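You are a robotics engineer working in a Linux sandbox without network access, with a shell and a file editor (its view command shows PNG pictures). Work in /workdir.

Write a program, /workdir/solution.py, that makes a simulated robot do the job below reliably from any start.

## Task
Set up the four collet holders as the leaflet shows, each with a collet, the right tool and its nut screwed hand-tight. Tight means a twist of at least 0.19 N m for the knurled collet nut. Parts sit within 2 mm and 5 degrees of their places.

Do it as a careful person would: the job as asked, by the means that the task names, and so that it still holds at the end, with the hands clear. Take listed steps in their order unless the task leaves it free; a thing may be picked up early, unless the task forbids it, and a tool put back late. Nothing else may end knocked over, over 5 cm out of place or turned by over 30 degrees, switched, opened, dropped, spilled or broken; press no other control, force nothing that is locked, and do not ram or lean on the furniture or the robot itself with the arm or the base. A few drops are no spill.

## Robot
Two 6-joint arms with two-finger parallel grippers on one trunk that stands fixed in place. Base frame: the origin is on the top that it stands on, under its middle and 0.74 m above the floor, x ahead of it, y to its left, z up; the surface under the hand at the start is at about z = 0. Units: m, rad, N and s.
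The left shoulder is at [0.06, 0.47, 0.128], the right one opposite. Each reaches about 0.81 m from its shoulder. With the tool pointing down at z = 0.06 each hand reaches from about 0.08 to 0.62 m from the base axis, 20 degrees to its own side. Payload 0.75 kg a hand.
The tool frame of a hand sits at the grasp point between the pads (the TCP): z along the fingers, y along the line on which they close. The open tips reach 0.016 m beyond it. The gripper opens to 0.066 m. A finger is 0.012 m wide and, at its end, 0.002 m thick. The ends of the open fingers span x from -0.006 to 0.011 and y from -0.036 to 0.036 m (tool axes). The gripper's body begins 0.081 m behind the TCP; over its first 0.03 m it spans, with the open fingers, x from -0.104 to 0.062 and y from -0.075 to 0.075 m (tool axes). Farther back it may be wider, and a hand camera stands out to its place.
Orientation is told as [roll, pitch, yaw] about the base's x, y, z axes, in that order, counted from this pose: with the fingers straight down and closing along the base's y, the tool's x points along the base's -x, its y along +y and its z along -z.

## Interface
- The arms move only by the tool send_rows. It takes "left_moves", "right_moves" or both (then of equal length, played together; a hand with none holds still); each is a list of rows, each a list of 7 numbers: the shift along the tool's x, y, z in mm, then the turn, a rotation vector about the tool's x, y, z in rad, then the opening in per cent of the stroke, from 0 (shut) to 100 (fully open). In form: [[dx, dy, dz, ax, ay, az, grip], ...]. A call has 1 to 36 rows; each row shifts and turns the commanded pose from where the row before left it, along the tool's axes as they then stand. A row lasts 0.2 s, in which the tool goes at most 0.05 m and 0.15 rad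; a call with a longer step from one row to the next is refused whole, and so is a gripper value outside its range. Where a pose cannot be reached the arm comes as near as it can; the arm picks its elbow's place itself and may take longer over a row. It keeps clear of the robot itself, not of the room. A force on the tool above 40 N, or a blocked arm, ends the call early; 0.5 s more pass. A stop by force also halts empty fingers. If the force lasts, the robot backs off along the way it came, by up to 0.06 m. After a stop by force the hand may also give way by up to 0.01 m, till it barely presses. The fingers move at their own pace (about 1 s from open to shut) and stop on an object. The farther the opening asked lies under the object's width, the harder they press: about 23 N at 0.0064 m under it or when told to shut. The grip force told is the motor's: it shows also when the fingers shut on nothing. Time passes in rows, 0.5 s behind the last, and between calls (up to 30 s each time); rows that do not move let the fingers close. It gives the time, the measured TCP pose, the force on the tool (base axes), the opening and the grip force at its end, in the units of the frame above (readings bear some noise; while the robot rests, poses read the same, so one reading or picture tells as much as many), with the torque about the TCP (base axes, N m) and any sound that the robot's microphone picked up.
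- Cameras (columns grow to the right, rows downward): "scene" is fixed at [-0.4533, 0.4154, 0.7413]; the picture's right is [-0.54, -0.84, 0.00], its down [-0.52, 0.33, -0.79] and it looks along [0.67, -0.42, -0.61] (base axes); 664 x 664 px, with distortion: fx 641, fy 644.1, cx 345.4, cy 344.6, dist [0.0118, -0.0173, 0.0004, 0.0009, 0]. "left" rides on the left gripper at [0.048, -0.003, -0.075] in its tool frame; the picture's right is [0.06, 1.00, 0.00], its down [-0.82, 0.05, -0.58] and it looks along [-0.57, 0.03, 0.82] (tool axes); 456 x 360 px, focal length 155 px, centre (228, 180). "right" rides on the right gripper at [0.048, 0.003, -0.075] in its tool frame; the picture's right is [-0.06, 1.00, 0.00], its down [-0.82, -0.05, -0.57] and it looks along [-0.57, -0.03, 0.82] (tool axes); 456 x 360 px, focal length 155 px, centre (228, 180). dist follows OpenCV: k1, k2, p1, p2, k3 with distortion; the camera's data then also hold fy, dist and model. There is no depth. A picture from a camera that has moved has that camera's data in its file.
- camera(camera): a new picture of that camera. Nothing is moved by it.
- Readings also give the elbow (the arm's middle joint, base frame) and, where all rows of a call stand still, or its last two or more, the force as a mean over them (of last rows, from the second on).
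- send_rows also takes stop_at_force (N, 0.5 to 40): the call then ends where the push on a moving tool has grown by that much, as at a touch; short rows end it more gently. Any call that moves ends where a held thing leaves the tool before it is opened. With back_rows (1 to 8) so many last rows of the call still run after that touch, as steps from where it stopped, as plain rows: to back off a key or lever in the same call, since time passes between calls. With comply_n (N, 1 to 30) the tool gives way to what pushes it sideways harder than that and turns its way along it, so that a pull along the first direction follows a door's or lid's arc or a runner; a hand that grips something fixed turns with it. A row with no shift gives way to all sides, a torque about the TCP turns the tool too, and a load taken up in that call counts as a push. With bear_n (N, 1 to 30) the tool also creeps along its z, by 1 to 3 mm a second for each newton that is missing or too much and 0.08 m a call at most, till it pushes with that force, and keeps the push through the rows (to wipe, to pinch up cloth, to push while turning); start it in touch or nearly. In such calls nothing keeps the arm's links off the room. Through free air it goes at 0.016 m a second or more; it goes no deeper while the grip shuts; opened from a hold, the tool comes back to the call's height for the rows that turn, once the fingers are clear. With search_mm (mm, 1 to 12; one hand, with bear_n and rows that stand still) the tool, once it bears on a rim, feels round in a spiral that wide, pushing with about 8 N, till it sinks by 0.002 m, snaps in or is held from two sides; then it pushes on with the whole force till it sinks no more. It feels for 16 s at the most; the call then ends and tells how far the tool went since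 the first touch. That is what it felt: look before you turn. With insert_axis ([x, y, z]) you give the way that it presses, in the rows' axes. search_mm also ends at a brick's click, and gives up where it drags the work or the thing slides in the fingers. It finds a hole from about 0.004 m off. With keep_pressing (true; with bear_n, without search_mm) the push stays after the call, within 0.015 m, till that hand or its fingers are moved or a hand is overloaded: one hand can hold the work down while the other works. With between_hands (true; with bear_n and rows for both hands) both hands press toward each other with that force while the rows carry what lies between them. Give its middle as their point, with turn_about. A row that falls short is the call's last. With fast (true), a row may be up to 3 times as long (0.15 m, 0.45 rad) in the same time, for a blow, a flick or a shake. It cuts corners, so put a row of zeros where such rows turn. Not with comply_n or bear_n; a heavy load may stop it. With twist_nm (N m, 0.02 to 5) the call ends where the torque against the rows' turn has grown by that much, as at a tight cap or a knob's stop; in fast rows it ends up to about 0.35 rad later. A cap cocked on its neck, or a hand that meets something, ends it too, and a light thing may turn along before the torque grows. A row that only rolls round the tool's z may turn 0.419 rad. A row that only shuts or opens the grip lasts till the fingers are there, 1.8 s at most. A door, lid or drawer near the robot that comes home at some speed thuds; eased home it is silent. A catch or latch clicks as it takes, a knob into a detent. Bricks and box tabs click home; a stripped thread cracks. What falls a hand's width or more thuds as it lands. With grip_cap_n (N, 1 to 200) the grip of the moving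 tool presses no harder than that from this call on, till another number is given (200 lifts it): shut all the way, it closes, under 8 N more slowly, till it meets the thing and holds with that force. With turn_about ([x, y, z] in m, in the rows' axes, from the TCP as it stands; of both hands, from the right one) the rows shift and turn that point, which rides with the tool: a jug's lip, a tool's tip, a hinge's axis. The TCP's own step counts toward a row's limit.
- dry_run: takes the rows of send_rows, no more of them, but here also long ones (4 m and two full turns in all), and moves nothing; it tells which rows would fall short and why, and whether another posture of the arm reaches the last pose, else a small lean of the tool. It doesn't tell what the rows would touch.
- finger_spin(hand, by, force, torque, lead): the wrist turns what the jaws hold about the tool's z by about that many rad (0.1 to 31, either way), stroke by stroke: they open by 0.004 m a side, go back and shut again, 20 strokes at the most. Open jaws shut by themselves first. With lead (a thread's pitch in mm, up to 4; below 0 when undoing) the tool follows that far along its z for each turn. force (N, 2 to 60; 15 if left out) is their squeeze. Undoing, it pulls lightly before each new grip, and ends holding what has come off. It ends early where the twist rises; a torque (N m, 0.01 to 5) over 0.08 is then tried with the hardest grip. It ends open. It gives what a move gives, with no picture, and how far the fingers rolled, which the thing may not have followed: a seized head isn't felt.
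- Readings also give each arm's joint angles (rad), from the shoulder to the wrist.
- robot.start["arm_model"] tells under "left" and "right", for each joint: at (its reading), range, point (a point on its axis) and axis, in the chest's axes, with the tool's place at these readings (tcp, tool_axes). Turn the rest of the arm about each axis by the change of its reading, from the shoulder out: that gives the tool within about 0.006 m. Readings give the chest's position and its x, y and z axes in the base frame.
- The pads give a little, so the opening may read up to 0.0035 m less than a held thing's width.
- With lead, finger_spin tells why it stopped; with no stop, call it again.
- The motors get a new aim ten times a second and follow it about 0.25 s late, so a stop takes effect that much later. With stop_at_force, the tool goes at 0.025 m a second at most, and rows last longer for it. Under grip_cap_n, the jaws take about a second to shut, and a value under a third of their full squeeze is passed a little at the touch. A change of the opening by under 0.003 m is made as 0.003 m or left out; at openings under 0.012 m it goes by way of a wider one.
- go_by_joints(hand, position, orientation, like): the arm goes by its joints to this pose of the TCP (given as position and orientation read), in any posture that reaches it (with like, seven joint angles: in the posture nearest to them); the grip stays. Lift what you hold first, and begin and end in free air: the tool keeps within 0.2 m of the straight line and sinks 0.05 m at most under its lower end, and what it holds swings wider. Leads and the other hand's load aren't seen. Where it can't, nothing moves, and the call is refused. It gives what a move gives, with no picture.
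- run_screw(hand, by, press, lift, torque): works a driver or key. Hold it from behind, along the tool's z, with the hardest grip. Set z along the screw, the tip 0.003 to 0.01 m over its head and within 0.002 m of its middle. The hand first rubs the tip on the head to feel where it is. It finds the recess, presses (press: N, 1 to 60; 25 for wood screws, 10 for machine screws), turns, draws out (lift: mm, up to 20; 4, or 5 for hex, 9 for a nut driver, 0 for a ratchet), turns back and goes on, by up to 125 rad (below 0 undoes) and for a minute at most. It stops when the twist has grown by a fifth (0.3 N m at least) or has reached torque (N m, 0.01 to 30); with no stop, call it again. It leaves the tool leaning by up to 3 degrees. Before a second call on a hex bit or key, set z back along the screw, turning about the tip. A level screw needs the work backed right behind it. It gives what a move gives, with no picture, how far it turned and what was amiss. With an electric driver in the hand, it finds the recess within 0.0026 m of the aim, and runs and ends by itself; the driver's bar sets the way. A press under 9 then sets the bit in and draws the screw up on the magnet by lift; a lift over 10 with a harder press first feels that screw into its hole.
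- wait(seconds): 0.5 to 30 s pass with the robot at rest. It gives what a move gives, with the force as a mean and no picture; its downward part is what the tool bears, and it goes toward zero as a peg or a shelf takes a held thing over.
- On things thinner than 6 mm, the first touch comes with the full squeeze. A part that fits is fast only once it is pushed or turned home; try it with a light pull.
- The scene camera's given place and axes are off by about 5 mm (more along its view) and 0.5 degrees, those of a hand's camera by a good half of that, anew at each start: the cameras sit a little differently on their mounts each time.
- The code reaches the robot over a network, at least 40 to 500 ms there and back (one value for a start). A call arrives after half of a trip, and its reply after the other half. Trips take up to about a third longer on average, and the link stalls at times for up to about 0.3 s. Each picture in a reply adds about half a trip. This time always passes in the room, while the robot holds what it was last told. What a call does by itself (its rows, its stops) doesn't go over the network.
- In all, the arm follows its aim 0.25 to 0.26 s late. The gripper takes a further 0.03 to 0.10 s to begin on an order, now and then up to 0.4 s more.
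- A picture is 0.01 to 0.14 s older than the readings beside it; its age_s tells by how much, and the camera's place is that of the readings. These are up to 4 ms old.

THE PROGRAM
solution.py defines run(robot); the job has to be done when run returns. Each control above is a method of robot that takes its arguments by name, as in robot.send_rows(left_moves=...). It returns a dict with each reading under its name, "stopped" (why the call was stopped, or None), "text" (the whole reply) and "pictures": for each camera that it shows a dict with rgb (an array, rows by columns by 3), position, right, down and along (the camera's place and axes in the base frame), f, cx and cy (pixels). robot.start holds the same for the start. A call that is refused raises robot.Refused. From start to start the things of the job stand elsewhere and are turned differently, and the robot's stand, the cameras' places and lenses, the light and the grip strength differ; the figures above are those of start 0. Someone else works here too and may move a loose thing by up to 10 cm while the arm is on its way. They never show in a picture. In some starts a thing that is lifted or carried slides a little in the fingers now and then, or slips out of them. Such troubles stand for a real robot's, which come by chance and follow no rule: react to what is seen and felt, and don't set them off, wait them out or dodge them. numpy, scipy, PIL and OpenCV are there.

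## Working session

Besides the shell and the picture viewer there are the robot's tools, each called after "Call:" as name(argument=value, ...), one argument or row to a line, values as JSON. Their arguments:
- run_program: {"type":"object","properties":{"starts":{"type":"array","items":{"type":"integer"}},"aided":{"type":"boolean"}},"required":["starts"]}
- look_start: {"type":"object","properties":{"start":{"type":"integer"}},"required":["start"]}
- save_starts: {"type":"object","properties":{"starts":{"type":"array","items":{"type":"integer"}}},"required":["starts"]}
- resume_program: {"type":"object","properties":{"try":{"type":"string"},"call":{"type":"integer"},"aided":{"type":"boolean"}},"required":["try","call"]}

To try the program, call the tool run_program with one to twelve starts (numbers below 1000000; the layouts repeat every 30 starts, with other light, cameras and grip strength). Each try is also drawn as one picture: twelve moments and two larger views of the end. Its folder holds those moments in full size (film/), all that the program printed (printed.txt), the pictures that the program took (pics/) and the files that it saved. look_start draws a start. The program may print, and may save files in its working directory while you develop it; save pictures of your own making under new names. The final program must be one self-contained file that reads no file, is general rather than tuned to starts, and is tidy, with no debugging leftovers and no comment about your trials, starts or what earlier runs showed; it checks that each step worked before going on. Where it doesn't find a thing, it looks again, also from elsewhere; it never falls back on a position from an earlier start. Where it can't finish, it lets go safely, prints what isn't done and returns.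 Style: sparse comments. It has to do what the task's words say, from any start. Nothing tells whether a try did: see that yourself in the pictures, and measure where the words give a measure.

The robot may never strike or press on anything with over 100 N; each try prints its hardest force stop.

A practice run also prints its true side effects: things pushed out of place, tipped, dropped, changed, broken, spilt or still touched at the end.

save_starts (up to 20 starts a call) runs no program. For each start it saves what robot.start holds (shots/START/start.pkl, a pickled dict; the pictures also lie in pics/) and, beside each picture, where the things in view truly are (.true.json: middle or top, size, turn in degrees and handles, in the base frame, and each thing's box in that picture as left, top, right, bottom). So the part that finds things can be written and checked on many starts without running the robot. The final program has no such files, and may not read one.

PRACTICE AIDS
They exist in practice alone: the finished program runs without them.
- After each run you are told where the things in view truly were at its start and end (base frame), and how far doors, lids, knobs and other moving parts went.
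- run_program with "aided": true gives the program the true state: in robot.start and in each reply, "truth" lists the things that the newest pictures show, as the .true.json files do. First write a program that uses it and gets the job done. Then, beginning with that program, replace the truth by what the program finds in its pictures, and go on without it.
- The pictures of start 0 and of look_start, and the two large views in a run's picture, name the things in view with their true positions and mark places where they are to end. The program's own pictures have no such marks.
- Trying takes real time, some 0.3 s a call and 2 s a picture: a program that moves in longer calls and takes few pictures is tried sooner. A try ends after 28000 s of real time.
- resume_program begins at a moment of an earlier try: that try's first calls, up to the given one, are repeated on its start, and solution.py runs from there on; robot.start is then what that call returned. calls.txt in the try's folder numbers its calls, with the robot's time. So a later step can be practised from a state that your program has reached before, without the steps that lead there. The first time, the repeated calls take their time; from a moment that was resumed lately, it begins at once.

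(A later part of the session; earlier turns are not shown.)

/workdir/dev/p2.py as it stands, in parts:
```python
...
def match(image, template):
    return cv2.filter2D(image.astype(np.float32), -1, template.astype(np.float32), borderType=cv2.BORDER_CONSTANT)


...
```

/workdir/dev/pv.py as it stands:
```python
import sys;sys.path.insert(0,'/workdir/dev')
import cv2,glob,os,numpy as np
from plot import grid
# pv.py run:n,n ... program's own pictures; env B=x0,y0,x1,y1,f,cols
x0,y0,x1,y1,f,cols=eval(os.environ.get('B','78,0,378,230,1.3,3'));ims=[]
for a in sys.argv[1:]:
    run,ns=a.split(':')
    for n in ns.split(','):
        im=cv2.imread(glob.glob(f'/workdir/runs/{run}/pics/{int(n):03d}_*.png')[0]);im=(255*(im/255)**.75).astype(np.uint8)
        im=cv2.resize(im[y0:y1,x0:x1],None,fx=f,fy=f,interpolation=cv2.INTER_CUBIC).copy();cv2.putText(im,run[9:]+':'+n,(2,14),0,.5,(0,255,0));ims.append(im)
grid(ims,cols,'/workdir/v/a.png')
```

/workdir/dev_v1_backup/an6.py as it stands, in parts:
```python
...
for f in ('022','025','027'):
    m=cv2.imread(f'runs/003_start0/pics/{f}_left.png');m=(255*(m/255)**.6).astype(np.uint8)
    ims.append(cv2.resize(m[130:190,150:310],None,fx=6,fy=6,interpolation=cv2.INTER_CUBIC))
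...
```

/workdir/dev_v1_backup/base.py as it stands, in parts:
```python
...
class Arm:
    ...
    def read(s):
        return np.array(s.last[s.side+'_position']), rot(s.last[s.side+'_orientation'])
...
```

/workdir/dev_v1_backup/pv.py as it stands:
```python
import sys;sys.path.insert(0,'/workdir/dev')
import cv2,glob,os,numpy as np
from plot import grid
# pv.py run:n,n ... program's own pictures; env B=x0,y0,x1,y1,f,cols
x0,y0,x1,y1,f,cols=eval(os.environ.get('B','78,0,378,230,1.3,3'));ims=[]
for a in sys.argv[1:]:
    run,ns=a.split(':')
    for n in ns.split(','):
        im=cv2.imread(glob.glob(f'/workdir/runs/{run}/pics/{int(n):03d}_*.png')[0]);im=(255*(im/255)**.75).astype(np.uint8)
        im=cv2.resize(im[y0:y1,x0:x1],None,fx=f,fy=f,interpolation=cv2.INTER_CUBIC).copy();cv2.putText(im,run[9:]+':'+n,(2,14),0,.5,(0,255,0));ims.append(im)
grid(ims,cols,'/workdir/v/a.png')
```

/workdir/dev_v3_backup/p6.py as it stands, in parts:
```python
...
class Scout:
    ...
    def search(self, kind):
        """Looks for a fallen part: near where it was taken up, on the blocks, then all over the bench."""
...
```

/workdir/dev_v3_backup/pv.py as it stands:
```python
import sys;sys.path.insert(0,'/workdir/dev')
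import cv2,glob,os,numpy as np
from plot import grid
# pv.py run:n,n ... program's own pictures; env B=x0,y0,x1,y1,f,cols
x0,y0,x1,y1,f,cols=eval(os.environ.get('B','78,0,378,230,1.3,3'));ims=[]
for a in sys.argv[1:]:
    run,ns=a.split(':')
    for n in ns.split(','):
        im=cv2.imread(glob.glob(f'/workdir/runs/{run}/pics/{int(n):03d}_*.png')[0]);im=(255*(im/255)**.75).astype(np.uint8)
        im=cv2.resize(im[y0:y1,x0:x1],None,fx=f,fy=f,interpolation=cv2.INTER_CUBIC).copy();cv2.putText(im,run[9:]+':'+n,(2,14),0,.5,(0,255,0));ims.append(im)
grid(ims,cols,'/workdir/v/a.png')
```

View /workdir/v/a.png

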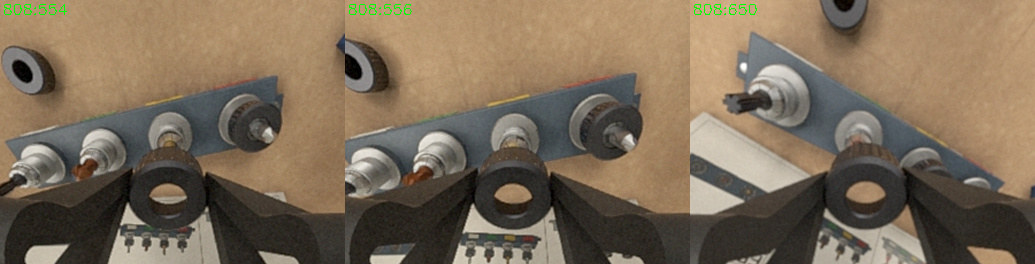

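Call:
run_program(
  starts=[1200,1231,1262,1294,1325,1357,1388,1420,1451,1482,1513,1545],
)

```text
start 1200: the program ran to its end; ended at 1108 s after 782 calls; force stops 0; side effects: none; picture: runs/031_start1200/film.png
truly, at the start (base frame, m): collet middle [0.176, 0.364, 0.027], turned -101.0 degrees; spot drill middle [0.307, -0.229, 0.043], turned -71.0 degrees; collet middle [0.121, 0.234, 0.017], turned -143.0 degrees; twist drill middle [0.274, -0.297, 0.05], turned -31.0 degrees; collet middle [0.364, 0.3, 0.017], turned -99.0 degrees; countersink middle [0.325, -0.28, 0.044], turned 9.0 degrees; collet middle [0.219, 0.301, 0.027], turned -50.0 degrees; reamer middle [0.256, -0.246, 0.048], turned 49.0 degrees; knurled collet nut middle [0.202, 0.113, 0.012], turned 52.0 degrees; knurled collet nut middle [0.12, 0.163, 0.012], turned 42.0 degrees; knurled collet nut middle [0.192, -0.033, 0.012], turned -76.0 degrees; knurled collet nut middle [0.093, -0.075, 0.012], turned -138.0 degrees; tool block middle [0.29, -0.263, 0.016], turned -71.0 degrees; collet block middle [0.197, 0.333, 0.01], turned -101.0 degrees; leaflet middle [0.536, 0.043, 0.133], turned -78.0 degrees
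truly, at the end (base frame, m): collet middle [0.285, 0.17, 0.072], turned -60.0 degrees; spot drill middle [0.285, 0.17, 0.083], turned -11.0 degrees; collet middle [0.285, -0.07, 0.072], turned -104.0 degrees; twist drill middle [0.285, 0.089, 0.09], turned -32.0 degrees; collet middle [0.285, 0.01, 0.072], turned -158.0 degrees; countersink middle [0.285, 0.01, 0.084], turned -6.0 degrees; collet middle [0.285, 0.09, 0.072], turned -19.0 degrees; reamer middle [0.285, -0.07, 0.088], turned 3.0 degrees; knurled collet nut middle [0.285, 0.09, 0.08], turned 158.0 degrees; knurled collet nut middle [0.285, 0.17, 0.08], turned 98.0 degrees; knurled collet nut middle [0.285, 0.01, 0.08], turned 21.0 degrees; knurled collet nut middle [0.285, -0.07, 0.08], turned 152.0 degrees; collet block middle [0.197, 0.333, 0.01], turned -101.0 degrees; tool block middle [0.29, -0.263, 0.016], turned -71.0 degrees
All four holders are set up.

start 1231: the program ran to its end; ended at 996 s after 794 calls; force stops 0; side effects: none; picture: runs/031_start1231/film.png
truly, at the start (base frame, m): collet middle [0.139, 0.319, 0.027], turned -62.0 degrees; spot drill middle [0.192, -0.245, 0.043], turned -99.0 degrees; collet middle [0.279, 0.241, 0.017], turned -35.0 degrees; twist drill middle [0.13, -0.289, 0.05], turned -59.0 degrees; collet middle [0.186, 0.193, 0.017], turned 121.0 degrees; countersink middle [0.184, -0.298, 0.044], turned -19.0 degrees; collet middle [0.264, 0.173, 0.017], turned -84.0 degrees; reamer middle [0.139, -0.236, 0.048], turned 21.0 degrees; knurled collet nut middle [0.152, 0.085, 0.012], turned 177.0 degrees; knurled collet nut middle [0.056, 0.099, 0.012], turned -91.0 degrees; knurled collet nut middle [0.155, -0.039, 0.012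], turned -17.0 degrees; knurled collet nut middle [-0.028, -0.103, 0.012], turned -78.0 degrees; collet block middle [0.176, 0.308, 0.01], turned -62.0 degrees; tool block middle [0.161, -0.267, 0.016], turned -99.0 degrees; leaflet middle [0.492, -0.101, 0.133], turned -100.0 degrees
truly, at the end (base frame, m): collet middle [0.235, 0.12, 0.072], turned -20.0 degrees; spot drill middle [0.235, 0.12, 0.083], turned -173.0 degrees; collet middle [0.236, 0.04, 0.072], turned -4.0 degrees; twist drill middle [0.235, 0.04, 0.09], turned -105.0 degrees; collet middle [0.235, -0.04, 0.072], turned 167.0 degrees; countersink middle [0.235, -0.04, 0.084], turned -35.0 degrees; collet middle [0.235, -0.12, 0.072], turned -31.0 degrees; reamer middle [0.235, -0.12, 0.088], turned -39.0 degrees; knurled collet nut middle [0.235, 0.04, 0.08], turned -88.0 degrees; knurled collet nut middle [0.235, 0.12, 0.08], turned -20.0 degrees; knurled collet nut middle [0.235, -0.04, 0.08], turned 167.0 degrees; knurled collet nut middle [0.235, -0.12, 0.08], turned -143.0 degrees; collet block middle [0.176, 0.308, 0.01], turned -62.0 degrees; tool block middle [0.161, -0.267, 0.016], turned -99.0 degrees
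T4: the arm fell short
All four holders are set up.

start 1262: the program ran to its end; ended at 1339 s after 1045 calls; force stops 0; side effects: none; picture: runs/031_start1262/film.png
truly, at the start (base frame, m): collet middle [0.324, 0.362, 0.027], turned -53.0 degrees; spot drill middle [0.287, -0.189, 0.043], turned -70.0 degrees; collet middle [0.179, 0.285, 0.017], turned -55.0 degrees; twist drill middle [0.255, -0.258, 0.05], turned -30.0 degrees; collet middle [0.367, 0.395, 0.027], turned -19.0 degrees; countersink middle [0.306, -0.239, 0.044], turned 10.0 degrees; collet middle [0.399, 0.351, 0.027], turned -2.0 degrees; reamer middle [0.236, -0.207, 0.048], turned 50.0 degrees; knurled collet nut middle [0.182, 0.131, 0.012], turned 85.0 degrees; knurled collet nut middle [0.07, 0.135, 0.012], turned 145.0 degrees; knurled collet nut middle [0.163, 0.037, 0.012], turned -26.0 degrees; knurled collet nut middle [0.107, -0.045, 0.012], turned -89.0 degrees; leaflet middle [0.538, -0.041, 0.133], turned -91.0 degrees; tool block middle [0.271, -0.223, 0.016], turned -70.0 degrees; collet block middle [0.361, 0.357, 0.01], turned -53.0 degrees
truly, at the end (base frame, m): collet middle [0.286, 0.09, 0.072], turned -60.0 degrees; spot drill middle [0.285, 0.17, 0.083], turned -170.0 degrees; collet middle [0.285, -0.07, 0.072], turned -25.0 degrees; twist drill middle [0.286, 0.09, 0.09], turned -32.0 degrees; countersink middle [0.285, 0.01, 0.084], turned -20.0 degrees; collet middle [0.285, 0.01, 0.072], turned 1.0 degrees; reamer middle [0.285, -0.07, 0.088], turned 5.0 degrees; knurled collet nut middle [0.285, 0.09, 0.08], turned -154.0 degrees; knurled collet nut middle [0.285, 0.17, 0.08], turned 153.0 degrees; knurled collet nut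 middle [0.285, 0.01, 0.08], turned 12.0 degrees; knurled collet nut middle [0.285, -0.07, 0.08], turned -158.0 degrees; collet block middle [0.36, 0.357, 0.01], turned -53.0 degrees; tool block middle [0.271, -0.223, 0.016], turned -70.0 degrees
T1: the silver spot drill does not sit in T1
All four holders are set up.

start 1294: the program ran to its end; ended at 883 s after 753 calls; force stops 0; side effects: none; picture: runs/031_start1294/film.png
truly, at the start (base frame, m): collet middle [0.266, 0.348, 0.017], turned -157.0 degrees; spot drill middle [0.153, -0.188, 0.043], turned -64.0 degrees; collet middle [0.139, 0.203, 0.017], turned -150.0 degrees; twist drill middle [0.128, -0.26, 0.05], turned -24.0 degrees; collet middle [0.341, 0.377, 0.017], turned -46.0 degrees; countersink middle [0.176, -0.236, 0.044], turned 16.0 degrees; collet middle [0.431, 0.294, 0.017], turned 92.0 degrees; reamer middle [0.104, -0.212, 0.048], turned 56.0 degrees; knurled collet nut middle [0.137, 0.13, 0.012], turned -173.0 degrees; knurled collet nut middle [0.204, 0.108, 0.012], turned -169.0 degrees; knurled collet nut middle [0.113, 0.047, 0.012], turned 1.0 degrees; knurled collet nut middle [0.072, -0.076, 0.012], turned 94.0 degrees; leaflet middle [0.51, 0.029, 0.133], turned -100.0 degrees; collet block middle [0.205, 0.335, 0.01], turned -85.0 degrees; tool block middle [0.14, -0.224, 0.016], turned -64.0 degrees
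truly, at the end (base frame, m): collet middle [0.285, 0.09, 0.072], turned 3.0 degrees; spot drill middle [0.285, 0.17, 0.083], turned -3.0 degrees; collet middle [0.285, -0.071, 0.072], turned -120.0 degrees; twist drill middle [0.285, 0.09, 0.09], turned -54.0 degrees; collet middle [0.285, 0.17, 0.072], turned -46.0 degrees; countersink middle [0.285, 0.01, 0.084], turned -28.0 degrees; collet middle [0.285, 0.01, 0.072], turned 16.0 degrees; reamer middle [0.285, -0.07, 0.088], turned -4.0 degrees; knurled collet nut middle [0.285, 0.17, 0.08], turned 177.0 degrees; knurled collet nut middle [0.285, 0.09, 0.08], turned -13.0 degrees; knurled collet nut middle [0.285, 0.01, 0.08], turned 61.0 degrees; knurled collet nut middle [0.285, -0.07, 0.08], turned 29.0 degrees; collet block middle [0.205, 0.335, 0.01], turned -85.0 degrees; tool block middle [0.14, -0.224, 0.016], turned -64.0 degrees
All four holders are set up.

start 1325: the program ran to its end; ended at 1011 s after 747 calls; force stops 0; side effects: none; picture: runs/031_start1325/film.png
truly, at the start (base frame, m): collet middle [0.223, 0.307, 0.027], turned -90.0 degrees; spot drill middle [0.286, -0.261, 0.043], turned -82.0 degrees; collet middle [0.245, 0.203, 0.017], turned -132.0 degrees; twist drill middle [0.24, -0.322, 0.05], turned -42.0 degrees; collet middle [0.359, 0.357, 0.017], turned -98.0 degrees; countersink middle [0.294, -0.314, 0.044], turned -2.0 degrees; collet middle [0.277, 0.253, 0.027], turned -39.0 degrees; reamer middle [0.233, -0.268, 0.048], turned 38.0 degrees; knurled collet nut middle [0.146, 0.178, 0.012], turned 68.0 degrees; knurled collet nut middle [0.167, 0.027, 0.012], turned 168.0 degrees; knurled collet nut middle [0.212, -0.078, 0.012],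 turned 178.0 degrees; knurled collet nut middle [0.087, -0.063, 0.012], turned 127.0 degrees; collet block middle [0.25, 0.28, 0.01], turned -90.0 degrees; leaflet middle [0.516, 0.123, 0.133], turned -83.0 degrees; tool block middle [0.263, -0.291, 0.016], turned -82.0 degrees
truly, at the end (base frame, m): collet middle [0.285, 0.04, 0.072], turned -60.0 degrees; spot drill middle [0.285, 0.12, 0.083], turned -22.0 degrees; twist drill middle [0.286, 0.04, 0.09], turned -70.0 degrees; collet middle [0.285, 0.12, 0.072], turned -7.0 degrees; countersink middle [0.285, -0.041, 0.084], turned -18.0 degrees; collet middle [0.285, -0.04, 0.072], turned -4.0 degrees; reamer middle [0.285, -0.12, 0.088], turned 6.0 degrees; knurled collet nut middle [0.285, 0.12, 0.08], turned 116.0 degrees; knurled collet nut middle [0.285, 0.04, 0.08], turned -118.0 degrees; knurled collet nut middle [0.285, -0.12, 0.08], turned -177.0 degrees; knurled collet nut middle [0.285, -0.04, 0.08], turned 68.0 degrees; tool block middle [0.263, -0.291, 0.016], turned -82.0 degrees; collet block middle [0.25, 0.28, 0.01], turned -90.0 degrees
All four holders are set up.

start 1357: the program ran to its end; ended at 823 s after 753 calls; force stops 0; side effects: none; picture: runs/031_start1357/film.png
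truly, at the start (base frame, m): collet middle [0.36, 0.274, 0.017], turned 29.0 degrees; spot drill middle [0.419, -0.292, 0.043], turned -75.0 degrees; twist drill middle [0.381, -0.358, 0.05], turned -35.0 degrees; collet middle [0.423, 0.172, 0.017], turned 161.0 degrees; countersink middle [0.433, -0.344, 0.044], turned 5.0 degrees; collet middle [0.447, 0.091, 0.017], turned -67.0 degrees; reamer middle [0.367, -0.306, 0.048], turned 45.0 degrees; knurled collet nut middle [0.196, 0.081, 0.012], turned 160.0 degrees; knurled collet nut middle [0.199, 0.007, 0.012], turned 123.0 degrees; knurled collet nut middle [0.2, -0.074, 0.012], turned -46.0 degrees; knurled collet nut middle [0.236, -0.214, 0.012], turned 133.0 degrees; collet block middle [0.202, 0.196, 0.01], turned -97.0 degrees; tool block middle [0.4, -0.325, 0.016], turned -75.0 degrees; leaflet middle [0.607, 0.039, 0.133], turned -96.0 degrees
truly, at the end (base frame, m): collet middle [0.335, 0.07, 0.072], turned 46.0 degrees; spot drill middle [0.335, 0.07, 0.083], turned -60.0 degrees; collet middle [0.335, -0.01, 0.072], turned -22.0 degrees; twist drill middle [0.335, -0.011, 0.09], turned -36.0 degrees; collet middle [0.335, -0.171, 0.072], turned -140.0 degrees; countersink middle [0.335, -0.09, 0.084], turned 5.0 degrees; collet middle [0.335, -0.09, 0.072], turned -40.0 degrees; reamer middle [0.335, -0.171, 0.088], turned 1.0 degrees; knurled collet nut middle [0.335, 0.07, 0.08], turned -153.0 degrees; knurled collet nut middle [0.335, -0.01, 0.08], turned 54.0 degrees; knurled collet nut middle [0.335, -0.09, 0.08], turned -158.0 degrees; knurled collet nut middle [0.335, -0.17, 0.08], turned -16.0 degrees; tool block middle [0.4, -0.325, 0.016], turned -75.0 degrees; collet block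 middle [0.202, 0.196, 0.01], turned -97.0 degrees
All four holders are set up.

start 1388: the program ran to its end; ended at 873 s after 749 calls; force stops 0; side effects: none; picture: runs/031_start1388/film.png
truly, at the start (base frame, m): collet middle [0.237, 0.365, 0.017], turned 156.0 degrees; spot drill middle [0.366, -0.297, 0.043], turned -82.0 degrees; collet middle [0.291, 0.192, 0.017], turned 31.0 degrees; twist drill middle [0.32, -0.358, 0.05], turned -42.0 degrees; collet middle [0.427, 0.265, 0.017], turned 169.0 degrees; countersink middle [0.374, -0.35, 0.044], turned -2.0 degrees; collet middle [0.242, 0.2, 0.017], turned 66.0 degrees; reamer middle [0.313, -0.304, 0.048], turned 38.0 degrees; knurled collet nut middle [0.191, 0.097, 0.012], turned -55.0 degrees; knurled collet nut middle [0.194, 0.003, 0.012], turned -98.0 degrees; knurled collet nut middle [0.192, -0.145, 0.012], turned -56.0 degrees; knurled collet nut middle [0.386, -0.217, 0.012], turned -78.0 degrees; collet block middle [0.294, 0.309, 0.01], turned -94.0 degrees; leaflet middle [0.587, -0.015, 0.133], turned -96.0 degrees; tool block middle [0.343, -0.327, 0.016], turned -82.0 degrees
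truly, at the end (base frame, m): collet middle [0.335, 0.12, 0.072], turned 173.0 degrees; spot drill middle [0.335, 0.12, 0.083], turned -8.0 degrees; collet middle [0.335, -0.12, 0.072], turned 12.0 degrees; twist drill middle [0.335, 0.04, 0.09], turned -58.0 degrees; collet middle [0.335, 0.04, 0.072], turned -180.0 degrees; countersink middle [0.335, -0.04, 0.084], turned 0.0 degrees; reamer middle [0.335, -0.12, 0.088], turned 8.0 degrees; knurled collet nut middle [0.335, 0.12, 0.08], turned 34.0 degrees; knurled collet nut middle [0.335, 0.04, 0.08], turned -46.0 degrees; knurled collet nut middle [0.335, -0.04, 0.08], turned -161.0 degrees; knurled collet nut middle [0.335, -0.12, 0.08], turned -56.0 degrees; tool block middle [0.343, -0.327, 0.016], turned -82.0 degrees; collet block middle [0.294, 0.309, 0.01], turned -94.0 degrees
All four holders are set up.

start 1420: the program ran to its end; ended at 861 s after 733 calls; force stops 0; side effects: none; picture: runs/031_start1420/film.png
truly, at the start (base frame, m): collet middle [0.103, 0.107, 0.017], turned -66.0 degrees; spot drill middle [0.342, -0.384, 0.043], turned -114.0 degrees; collet middle [0.126, 0.031, 0.017], turned 152.0 degrees; twist drill middle [0.271, -0.412, 0.05], turned -74.0 degrees; collet middle [0.452, 0.114, 0.017], turned -149.0 degrees; countersink middle [0.32, -0.434, 0.044], turned -34.0 degrees; collet middle [0.327, 0.153, 0.027], turned -39.0 degrees; reamer middle [0.293, -0.362, 0.048], turned 6.0 degrees; knurled collet nut middle [0.245, 0.037, 0.012], turned 32.0 degrees; knurled collet nut middle [0.162, -0.046, 0.012], turned -75.0 degrees; knurled collet nut middle [0.211, -0.161, 0.012], turned 180.0 degrees; knurled collet nut middle [0.256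, -0.248, 0.012], turned 71.0 degrees; collet block middle [0.3, 0.18, 0.01], turned -90.0 degrees; leaflet middle [0.535, -0.195, 0.133], turned -104.0 degrees; tool block middle [0.307, -0.398, 0.016], turned -114.0 degrees
truly, at the end (base frame, m): collet middle [0.335, -0.14, 0.072], turned -149.0 degrees; spot drill middle [0.335, 0.019, 0.083], turned -128.0 degrees; twist drill middle [0.334, -0.06, 0.09], turned -74.0 degrees; collet middle [0.335, -0.06, 0.072], turned -121.0 degrees; countersink middle [0.335, -0.14, 0.084], turned -34.0 degrees; collet middle [0.335, 0.019, 0.072], turned -6.0 degrees; reamer middle [0.334, -0.22, 0.088], turned -9.0 degrees; knurled collet nut middle [0.335, 0.02, 0.08], turned -153.0 degrees; knurled collet nut middle [0.335, -0.06, 0.08], turned 166.0 degrees; knurled collet nut middle [0.335, -0.14, 0.08], turned 127.0 degrees; knurled collet nut middle [0.335, -0.22, 0.08], turned -117.0 degrees; tool block middle [0.306, -0.398, 0.016], turned -114.0 degrees; collet block middle [0.3, 0.18, 0.01], turned -90.0 degrees; leaflet middle [0.535, -0.195, 0.133], turned -104.0 degrees
All four holders are set up.

start 1451: the program ran to its end; ended at 1133 s after 774 calls; force stops 0; side effects: none; picture: runs/031_start1451/film.png
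truly, at the start (base frame, m): collet middle [0.376, 0.277, 0.027], turned -68.0 degrees; spot drill middle [0.385, -0.33, 0.043], turned -125.0 degrees; collet middle [0.225, 0.089, 0.017], turned 177.0 degrees; twist drill middle [0.31, -0.344, 0.05], turned -85.0 degrees; collet middle [0.426, 0.297, 0.027], turned -34.0 degrees; countersink middle [0.355, -0.375, 0.044], turned -45.0 degrees; collet middle [0.447, 0.247, 0.027], turned -17.0 degrees; reamer middle [0.341, -0.3, 0.048], turned -5.0 degrees; knurled collet nut middle [0.246, 0.016, 0.012], turned 80.0 degrees; knurled collet nut middle [0.164, -0.039, 0.012], turned 108.0 degrees; knurled collet nut middle [0.259, -0.078, 0.012], turned -179.0 degrees; knurled collet nut middle [0.169, -0.155, 0.012], turned -122.0 degrees; collet block middle [0.412, 0.262, 0.01], turned -68.0 degrees; tool block middle [0.348, -0.337, 0.016], turned -125.0 degrees; leaflet middle [0.63, 0.023, 0.133], turned -99.0 degrees
truly, at the end (base frame, m): collet middle [0.335, -0.01, 0.072], turned -57.0 degrees; spot drill middle [0.335, 0.07, 0.083], turned -139.0 degrees; collet middle [0.336, -0.17, 0.072], turned 120.0 degrees; twist drill middle [0.335, -0.01, 0.09], turned -100.0 degrees; collet middle [0.335, 0.07, 0.072], turned -19.0 degrees; countersink middle [0.335, -0.09, 0.084], turned -29.0 degrees; collet middle [0.335, -0.09, 0.072], turned -13.0 degrees; reamer middle [0.335, -0.17, 0.088], turned -18.0 degrees; knurled collet nut middle [0.335, 0.07, 0.08], turned 149.0 degrees; knurled collet nut middle [0.335, -0.01, 0.08], turned 58.0 degrees; knurled collet nut middle [0.335, -0.09, 0.08], turned 16.0 degrees; knurled collet nut middle [0.335, -0.17, 0.08], turned 166.0 degrees; tool block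 middle [0.348, -0.337, 0.016], turned -124.0 degrees; collet block middle [0.412, 0.262, 0.01], turned -68.0 degrees
All four holders are set up.

start 1482: the program ran to its end; ended at 874 s after 751 calls; force stops 0; side effects: none; picture: runs/031_start1482/film.png
truly, at the start (base frame, m): collet middle [0.223, 0.257, 0.027], turned -90.0 degrees; spot drill middle [0.333, -0.301, 0.043], turned -101.0 degrees; collet middle [0.199, 0.143, 0.017], turned 56.0 degrees; twist drill middle [0.269, -0.343, 0.05], turned -61.0 degrees; collet middle [0.393, 0.224, 0.017], turned 61.0 degrees; countersink middle [0.322, -0.354, 0.044], turned -21.0 degrees; collet middle [0.277, 0.203, 0.027], turned -39.0 degrees; reamer middle [0.28, -0.29, 0.048], turned 19.0 degrees; knurled collet nut middle [0.083, 0.078, 0.012], turned 25.0 degrees; knurled collet nut middle [0.147, -0.003, 0.012], turned -2.0 degrees; knurled collet nut middle [0.161, -0.066, 0.012], turned -171.0 degrees; knurled collet nut middle [0.166, -0.203, 0.012], turned 168.0 degrees; collet block middle [0.25, 0.23, 0.01], turned -90.0 degrees; leaflet middle [0.585, -0.093, 0.133], turned -83.0 degrees; tool block middle [0.301, -0.322, 0.016], turned -101.0 degrees
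truly, at the end (base frame, m): collet middle [0.285, 0.07, 0.072], turned -45.0 degrees; spot drill middle [0.285, 0.07, 0.083], turned -87.0 degrees; collet middle [0.284, -0.17, 0.072], turned 0.0 degrees; twist drill middle [0.285, -0.01, 0.09], turned -77.0 degrees; collet middle [0.285, -0.01, 0.072], turned 73.0 degrees; countersink middle [0.285, -0.09, 0.084], turned -36.0 degrees; collet middle [0.285, -0.09, 0.072], turned -28.0 degrees; reamer middle [0.284, -0.17, 0.088], turned -11.0 degrees; knurled collet nut middle [0.285, 0.07, 0.08], turned 86.0 degrees; knurled collet nut middle [0.285, -0.01, 0.08], turned -134.0 degrees; knurled collet nut middle [0.285, -0.09, 0.08], turned 73.0 degrees; knurled collet nut middle [0.285, -0.17, 0.08], turned 122.0 degrees; tool block middle [0.3, -0.323, 0.016], turned -101.0 degrees; collet block middle [0.25, 0.23, 0.01], turned -90.0 degrees
All four holders are set up.

start 1513: the program ran to its end; ended at 1144 s after 750 calls; force stops 0; side effects: none; picture: runs/031_start1513/film.png
truly, at the start (base frame, m): collet middle [0.191, 0.303, 0.027], turned -77.0 degrees; spot drill middle [0.251, -0.245, 0.043], turned -89.0 degrees; collet middle [0.36, 0.176, 0.017], turned 152.0 degrees; twist drill middle [0.198, -0.3, 0.05], turned -49.0 degrees; collet middle [0.397, 0.339, 0.017], turned 55.0 degrees; countersink middle [0.252, -0.299, 0.044], turned -9.0 degrees; collet middle [0.437, 0.102, 0.017], turned 32.0 degrees; reamer middle [0.197, -0.246, 0.048], turned 31.0 degrees; knurled collet nut middle [0.228, 0.15, 0.012], turned -123.0 degrees; knurled collet nut middle [0.178, 0.007, 0.012], turned -168.0 degrees; knurled collet nut middle [0.227, -0.078, 0.012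], turned 49.0 degrees; knurled collet nut middle [0.135, -0.136, 0.012], turned 16.0 degrees; collet block middle [0.223, 0.283, 0.01], turned -77.0 degrees; tool block middle [0.225, -0.273, 0.016], turned -89.0 degrees; leaflet middle [0.615, 0.097, 0.133], turned -104.0 degrees
truly, at the end (base frame, m): collet middle [0.335, 0.04, 0.072], turned -48.0 degrees; spot drill middle [0.335, 0.12, 0.083], turned -164.0 degrees; collet middle [0.335, -0.04, 0.072], turned -132.0 degrees; twist drill middle [0.335, 0.04, 0.09], turned -37.0 degrees; collet middle [0.335, 0.12, 0.072], turned 60.0 degrees; countersink middle [0.335, -0.04, 0.084], turned -41.0 degrees; collet middle [0.335, -0.12, 0.072], turned 80.0 degrees; reamer middle [0.335, -0.12, 0.088], turned -15.0 degrees; knurled collet nut middle [0.335, 0.12, 0.08], turned -47.0 degrees; knurled collet nut middle [0.335, 0.04, 0.08], turned -98.0 degrees; knurled collet nut middle [0.335, -0.04, 0.08], turned -124.0 degrees; knurled collet nut middle [0.335, -0.12, 0.08], turned -43.0 degrees; tool block middle [0.225, -0.273, 0.016], turned -89.0 degrees; collet block middle [0.223, 0.283, 0.01], turned -77.0 degrees
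All four holders are set up.

start 1545: the program ran to its end; ended at 976 s after 738 calls; force stops 0; side effects: none; picture: runs/031_start1545/film.png
truly, at the start (base frame, m): collet middle [0.247, 0.241, 0.027], turned -110.0 degrees; spot drill middle [0.346, -0.409, 0.043], turned -110.0 degrees; collet middle [0.161, 0.085, 0.017], turned -68.0 degrees; twist drill middle [0.277, -0.441, 0.05], turned -70.0 degrees; collet middle [0.298, 0.223, 0.027], turned -76.0 degrees; countersink middle [0.328, -0.459, 0.044], turned -30.0 degrees; collet middle [0.28, 0.172, 0.027], turned -59.0 degrees; reamer middle [0.295, -0.39, 0.048], turned 10.0 degrees; knurled collet nut middle [0.216, 0.004, 0.012], turned -175.0 degrees; knurled collet nut middle [0.247, -0.077, 0.012], turned -23.0 degrees; knurled collet nut middle [0.127, -0.063, 0.012], turned -174.0 degrees; knurled collet nut middle [0.236, -0.172, 0.012], turned -116.0 degrees; leaflet middle [0.564, -0.022, 0.133], turned -80.0 degrees; collet block middle [0.263, 0.207, 0.01], turned -110.0 degrees; tool block middle [0.311, -0.425, 0.016], turned -110.0 degrees
truly, at the end (base frame, m): collet middle [0.335, 0.02, 0.072], turned -79.0 degrees; spot drill middle [0.335, 0.02, 0.083], turned -110.0 degrees; collet middle [0.335, -0.22, 0.072], turned -124.0 degrees; twist drill middle [0.335, -0.061, 0.09], turned -56.0 degrees; collet middle [0.335, -0.06, 0.072], turned -49.0 degrees; countersink middle [0.335, -0.14, 0.084], turned -18.0 degrees; collet middle [0.335, -0.14, 0.072], turned -124.0 degrees; reamer middle [0.335, -0.22, 0.088], turned -4.0 degrees; knurled collet nut middle [0.335, 0.02, 0.08], turned -107.0 degrees; knurled collet nut middle [0.335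, -0.14, 0.08], turned 147.0 degrees; knurled collet nut middle [0.335, -0.06, 0.08], turned 153.0 degrees; knurled collet nut middle [0.335, -0.22, 0.08], turned 69.0 degrees; tool block middle [0.311, -0.425, 0.016], turned -110.0 degrees; collet block middle [0.262, 0.207, 0.01], turned -109.0 degrees
All four holders are set up.
```

```bash
cd /workdir; ls runs/031_start1262/pics | grep png | tr '\n' ' ' | cut -c1-2000 | sed 's/_left.png/l/g;s/_right.png/r/g'; echo; for s in 1325 1388 1420 1231; do ls runs/031_start$s/pics | grep png | tail -34| tr '\n' ' ' | sed 's/_left.png/l/g;s/_right.png/r/g'; echo; done
```

```text
000l 000r 000_scene.png 006l 010l 014l 018l 022l 026l 029l 033l 040r 043r 047r 052r 056r 060r 063r 067r 072r 075r 089l 091l 093l 095l 098l 1013l 101l 1022r 1025r 1030r 1038r 1040r 1043r 1045r 105l 1105r 119l 127l 129l 131l 135l 138l 141l 144l 164l 172l 174l 176l 182l 185l 188l 191l 209l 216l 218l 220l 228l 230l 233l 237l 248l 258r 260r 262r 271r 273r 276r 280r 306r 309r 311r 316r 319r 322r 326r 361r 364r 366r 371r 373r 377r 384r 393r 400r 413r 415r 446l 455l 458l 461l 464l 470r 473r 476r 479r 482r 486r 489r 492r 495r 498r 504l 507l 510l 513l 520r 526r 531r 538l 543l 563l 588l 611r 634l 636l 652l 675l 677l 680l 682l 714r 717r 720r 724r 726r 730r 733r 747r 751r 777l 779l 782l 787l 789l 792l 794l 854l 862l 864l 866l 869l 871l 874l 876l 929l 936l 939l

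432r 461l 464l 466l 469l 471l 474l 476l 550l 558l 561l 563l 571l 573l 576l 578l 635l 645r 647r 649r 651r 653r 656r 659r 713r 724r 726r 728r 730r 732r 735r 737r 761r 801r 
401r 404r 435l 437l 439l 444l 446l 449l 452l 535l 543l 545l 547l 549l 551l 554l 556l 618l 628r 630r 632r 640r 642r 645r 648r 720r 728r 731r 733r 735r 737r 740r 743r 803r 
416r 444l 446l 450l 452l 454l 457l 461l 523l 533r 536r 538r 542r 544r 547r 550r 620r 627r 629r 631r 636r 638r 641r 645r 699r 709r 711r 713r 715r 717r 721r 724r 743r 786r 
531l 533l 536l 539l 541l 559l 600l 615r 618r 621r 627r 629r 632r 634r 651r 712r 725r 729r 740l 743l 746l 749l 755r 758r 761r 764r 775r 777r 779r 781r 783r 786r 788r 850r 
```

```bash
cd /workdir && B=78,0,378,230,0.95,4 python3 dev/pv.py 031_start1262:393,400,413,415,446,652,677,682 031_start1325:656 031_start1388:554 031_start1420:641 031_start1231:729
```

```text
(no output)
```

View /workdir/v/a.png

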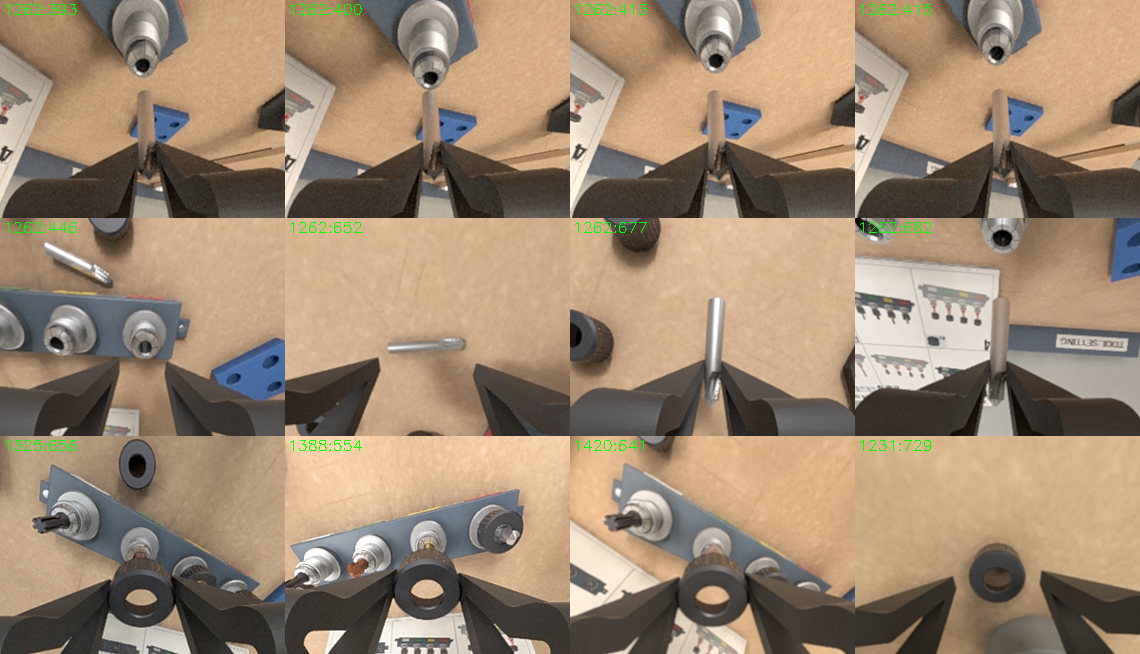

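```bash
cd /workdir; cat > dev/an19.py <<'EOF'
import glob,re,collections
rows=[]
for f in sorted(glob.glob('/workdir/runs/02[5-9]_*/log.txt')):
    L=open(f).read().splitlines();cur=None
    for l in L:
        if l.startswith('PLAN') :
            m=re.match(r'PLAN (.*) (\d) (left|right) posture (\d) stop (\w+) lean (-?\d+)',l)
            cur=m and m.group(5)=='None' and dict(run=f.split('/')[3],kind=m.group(1),i=m.group(2),side=m.group(3),post=m.group(4),lean=int(m.group(6)),bl=0,over=[],end='')
            if cur: rows.append(cur)
        elif cur:
            if l.startswith('BLOCKED'):cur['bl']+=1
            if l.startswith('TRUTH over'):cur['over'].append(l.split('centre-mine')[1].split(' at ')[0])
            if l.startswith('TROUBLE') and not cur['end']:cur['end']=l[8:70]
c=collections.defaultdict(list)
for r in rows:
    if r['over']: c[(r['kind'][:6],r['post'],abs(r['lean'])//10*10)].append(r['bl'])
for k in sorted(c): print(k,len(c[k]),'blocked>0:',sum(b>0 for b in c[k]),'max',max(c[k]))
for r in rows:
    if r['kind'].startswith('silver') and r['over'] and r['lean']>=38 and r['post']=='0': print(r['run'],r['side'],r['lean'],r['bl'],r['over'][:3],r['end'])
EOF
python3 dev/an19.py; sed -n '372,446p' runs/031_start1262/calls.txt | awk '{printf "%s:%s%s ",$1,$2,substr($4,1,1)}'
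```

```text
('black ', '0', 0) 46 blocked>0: 2 max 2
('black ', '1', 40) 9 blocked>0: 8 max 8
('brown ', '0', 0) 42 blocked>0: 3 max 1
('brown ', '0', 10) 2 blocked>0: 1 max 1
('brown ', '1', 40) 6 blocked>0: 4 max 8
('collet', '0', 0) 119 blocked>0: 0 max 0
('collet', '0', 10) 20 blocked>0: 0 max 0
('collet', '0', 20) 41 blocked>0: 0 max 0
('collet', '0', 30) 28 blocked>0: 0 max 0
('collet', '0', 40) 4 blocked>0: 0 max 0
('gold t', '0', 0) 30 blocked>0: 1 max 1
('gold t', '0', 10) 4 blocked>0: 0 max 0
('gold t', '0', 20) 9 blocked>0: 0 max 0
('gold t', '0', 30) 2 blocked>0: 0 max 0
('gold t', '1', 40) 9 blocked>0: 6 max 8
('nut', '0', 0) 157 blocked>0: 2 max 1
('nut', '0', 10) 36 blocked>0: 0 max 0
('nut', '0', 20) 1 blocked>0: 0 max 0
('nut', '0', 30) 2 blocked>0: 0 max 0
('silver', '0', 0) 2 blocked>0: 0 max 0
('silver', '0', 10) 6 blocked>0: 0 max 0
('silver', '0', 20) 17 blocked>0: 0 max 0
('silver', '0', 30) 15 blocked>0: 2 max 4
('silver', '0', 40) 1 blocked>0: 1 max 1
('silver', '1', 40) 2 blocked>0: 1 max 1
('silver', '1', 50) 1 blocked>0: 1 max 1
025_start302 right 38 1 [' [-1.02  0.54 -0.15] tilt 1 mine 0', ' [-0.88  0.45 -0.66] tilt 2 mine 0'] 
025_start46 right 45 1 [' [ 0.32  0.82 -0.65] tilt 1 mine 0', ' [ 0.04 -0.24  0.57] tilt 2 mine 0'] 
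026_start64 left 38 0 [' [-0.39  0.21  0.92] tilt 0 mine 0'] 
027_start62 right 38 0 [' [0.86 0.5  0.68] tilt 0 mine 0'] 
029_start32 right 38 0 [' [-0.09  1.14  0.2 ] tilt 0 mine 0'] 
029_start34 left 38 0 [' [-0.93 -0.09  0.84] tilt 0 mine 0'] 
372:440.9s 373:441.1c 374:442.6s 375:443.4s 376:444.3s 377:445.3s 378:446.2s 379:447.1s 380:448.1s 381:449.0s 382:449.9s 383:451.2s 384:452.5s 385:453.8s 386:455.1s 387:456.4s 388:457.3s 389:458.4s 390:459.9s 391:460.8s 392:462.1s 393:463.0s 394:464.2s 395:465.4s 396:466.3s 397:467.6s 398:467.8d 399:475.1s 400:475.4d 401:481.1s 402:481.3c 403:483.0s 404:483.9s 405:485.2s 406:486.1s 407:487.3s 408:488.2s 409:488.4d 410:491.5s 411:491.7c 412:492.0d 413:496.6s 414:496.8c 415:497.1d 416:499.8s 417:500.0c 418:500.3d 419:503.6s 420:503.8c 421:504.1d 422:510.5s 423:510.7d 424:516.2s 425:516.5c 426:516.8d 427:521.4s 428:521.6c 429:521.9d 430:524.6s 431:524.8c 432:525.2d 433:528.5s 434:528.7c 435:530.4d 436:536.4s 437:536.6c 438:537.0d 439:540.7s 440:540.9c 441:541.4d 442:547.7s 443:547.9c 444:548.2d 445:552.3s 446:552.5c 
```

```bash
cd /workdir && cat > dev/an20.py <<'EOF'
import sys,re
for a in sys.argv[1:]:
    L=open(f'/workdir/runs/{a}/log.txt').read().splitlines()
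    k=next(i for i,l in enumerate(L) if l.startswith('PLAN silver'))
    out=[];on=False;F=''
    for l in L[k:]:
        if l.startswith('TRUTH over'): on=True;out.append('\n'+l[22:75])
        m=re.search(r'F \[(.*?), (.*?), (.*?)\]',l)
        if m:F=m.group(3)
        m=re.search(r'lower z (\S+) push (\S+) off \[(.*?)\]',l)
        if on and m: o=[float(v) for v in m.group(3).split()];out.append('z%s p%s (%.1f,%.1f) F%s;'%(m.group(1),m.group(2),*o,F))
        if l.startswith(('ERR','TROUBLE')): out.append(l[:100]);break
    print(a,' '.join(out))
EOF
python3 dev/an20.py 025_start302 025_start46 029_start32 $(python3 - <<'EOF'
import io,contextlib
with contextlib.redirect_stdout(io.StringIO()):
    exec(open('/workdir/dev/an19.py').read())
print(' '.join(r['run'] for r in rows if r['kind'].startswith('silver') and r['bl']>1 and r['post']=='0'))
EOF
)
```

```text
025_start302 
centre-mine [-1.02  0.54 -0.15] tilt 1 mine 0 at [0.2 z92.1 p0.0 (-0.8,-0.0) F3.4; z90.1 p1.1 (0.4,-0.4) F2.3; z89.5 p3.4 (-0.3,1.0) F2.9; z87.5 p4.5 (0.4,1.9) F7.8; 
centre-mine [-0.88  0.45 -0.66] tilt 2 mine 0 at [0.2 z95.7 p3.1 (0.8,0.6) F1.2; z92.8 p3.1 (-0.9,0.3) F0.9; z91.1 p4.4 (1.7,-0.5) F2.6; z88.4 p4.8 (-1.8,0.2) F0.1; z83.0 p2.3 (-1.1,-0.5) F1.7; z75.4 p2.8 (-0.9,-0.8) F1.8; z71.0 p6.4 (-0.3,-0.1) F4.4; z66.4 p9.8 (0.5,-0.3) F3.5; z57.6 p8.9 (0.1,-0.6) F3.4; z49.8 p9.2 (-0.0,-0.8) F4.3; ERR silver spot drill right lean 38 [0.3  0.37] tilt [0.1  0.15] z 49.8
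025_start46 
centre-mine [ 0.32  0.82 -0.65] tilt 1 mine 0 at [0.3 z95.4 p2.7 (-0.4,1.1) F-0.4; z94.7 p5.1 (0.1,0.4) F-1.2; z91.4 p4.8 (0.1,-0.1) F1.2; z87.4 p3.8 (-0.4,-0.5) F-0.5; z86.9 p6.2 (0.0,0.4) F3.2; z87.2 p9.6 (-0.2,0.8) F7.4; z87.0 p12.3 (0.7,2.0) F8.1; 
centre-mine [ 0.04 -0.24  0.57] tilt 2 mine 0 at [0.3 z87.8 p0.0 (-0.1,-0.8) F0.2; z83.9 p0.0 (0.4,-0.8) F1.2; z80.8 p0.0 (-0.2,-0.4) F-1.2; z78.1 p5.3 (-0.0,0.3) F-0.5; z70.6 p5.9 (-0.3,0.4) F3.8; z62.9 p6.1 (-0.5,-0.0) F4.6; z57.2 p8.5 (-0.4,0.1) F5.2; z51.0 p10.2 (-0.8,-0.2) F4.3; z49.8 p11.0 (-0.7,-0.3) F5.8; ERR silver spot drill right lean 45 [ 0.26 -0.25] tilt [-0.15 -0.12] z 49.8
029_start32 
centre-mine [-0.09  1.14  0.2 ] tilt 0 mine 0 at [0.2 z92.3 p0.5 (-0.1,0.2) F1.7; z91.7 p2.9 (0.6,-0.1) F1.8; z89.1 p3.3 (-0.8,1.1) F3.0; z82.1 p0.0 (-1.0,-0.3) F2.2; z75.4 p1.3 (-0.1,-0.0) F3.0; z67.6 p1.5 (-0.3,-0.4) F3.0; z56.8 p0.0 (-0.6,-0.9) F1.7; z51.0 p2.0 (-0.2,-0.4) F4.5; z48.5 p1.5 (-0.3,-0.3) F2.7; ERR silver spot drill right lean 38 [-0.4  -0.17] tilt [-0.13 -0.07] z 48.5
027_start68 
centre-mine [-0.52  0.2   0.33] tilt 1 mine 0 at [0.3 z87.8 p0.0 (-1.9,0.2) F3.1; z87.0 p2.2 (-2.7,2.4) F5.7; z87.6 p5.8 (-2.2,3.6) F3.7; z87.9 p9.0 (-2.1,4.0) F8.9; 
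centre-mine [0.33 0.68 0.99] tilt 0 mine 0 at [0.336, z93.5 p2.5 (0.7,1.7) F2.6; z85.9 p0.0 (-0.6,-1.2) F-1.2; z87.0 p4.1 (-0.7,-1.6) F-0.3; z85.9 p6.0 (-0.5,-0.6) F2.8; z86.2 p9.3 (0.4,0.4) F7.5; z85.3 p11.4 (0.8,0.7) F7.1; 
centre-mine [ 0.4  -0.62  1.53] tilt 1 mine 0 at [0.3 z97.1 p4.6 (0.2,1.4) F2.0; z88.5 p4.0 (0.8,-0.2) F0.5; z88.2 p6.7 (0.2,-0.2) F5.0; z88.4 p9.9 (-0.2,-1.3) F-2.9; z88.7 p13.2 (0.0,-0.6) F2.7; 
centre-mine [ 0.73 -0.25  1.64] tilt 1 mine 0 at [0.3 z93.3 p2.0 (0.3,0.1) F1.7; z92.5 p4.2 (0.2,-0.3) F2.3; z88.3 p3.0 (0.6,-0.3) F2.1; z87.7 p5.4 (0.6,-0.2) F1.4; z86.9 p7.6 (0.7,0.6) F8.1; 
centre-mine [-0.7  -0.71 -0.42] tilt 2 mine 0 at [0.3 z91.8 p0.4 (0.2,-0.3) F3.3; z89.8 p1.4 (0.6,-0.3) F3.0; z87.3 p1.9 (-0.0,0.8) F3.6; z83.7 p1.3 (-0.1,0.9) F2.9; z79.6 p0.2 (-0.3,0.8) F2.4; z69.9 p0.0 (-0.1,1.0) F2.3; z65.9 p4.1 (-0.6,0.3) F-1.3; z59.9 p6.0 (-0.4,0.1) F2.5; z52.5 p6.6 (-0.6,0.0) F3.6; z49.0 p6.6 (-0.2,0.5) F2.5; ERR silver spot drill right lean 30 [0.31 1.62] tilt [0.07 0.31] z 49.0
```

```bash
cd /workdir; cmp solution.py dev/final_v4.py && python3 -c "print([n%30 for n in (1606,1637,1668,1703,1736,1769,1800,1832,1876,1894,1921,1969)])"
```

```text
[16, 17, 18, 23, 26, 29, 0, 2, 16, 4, 1, 19]
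```

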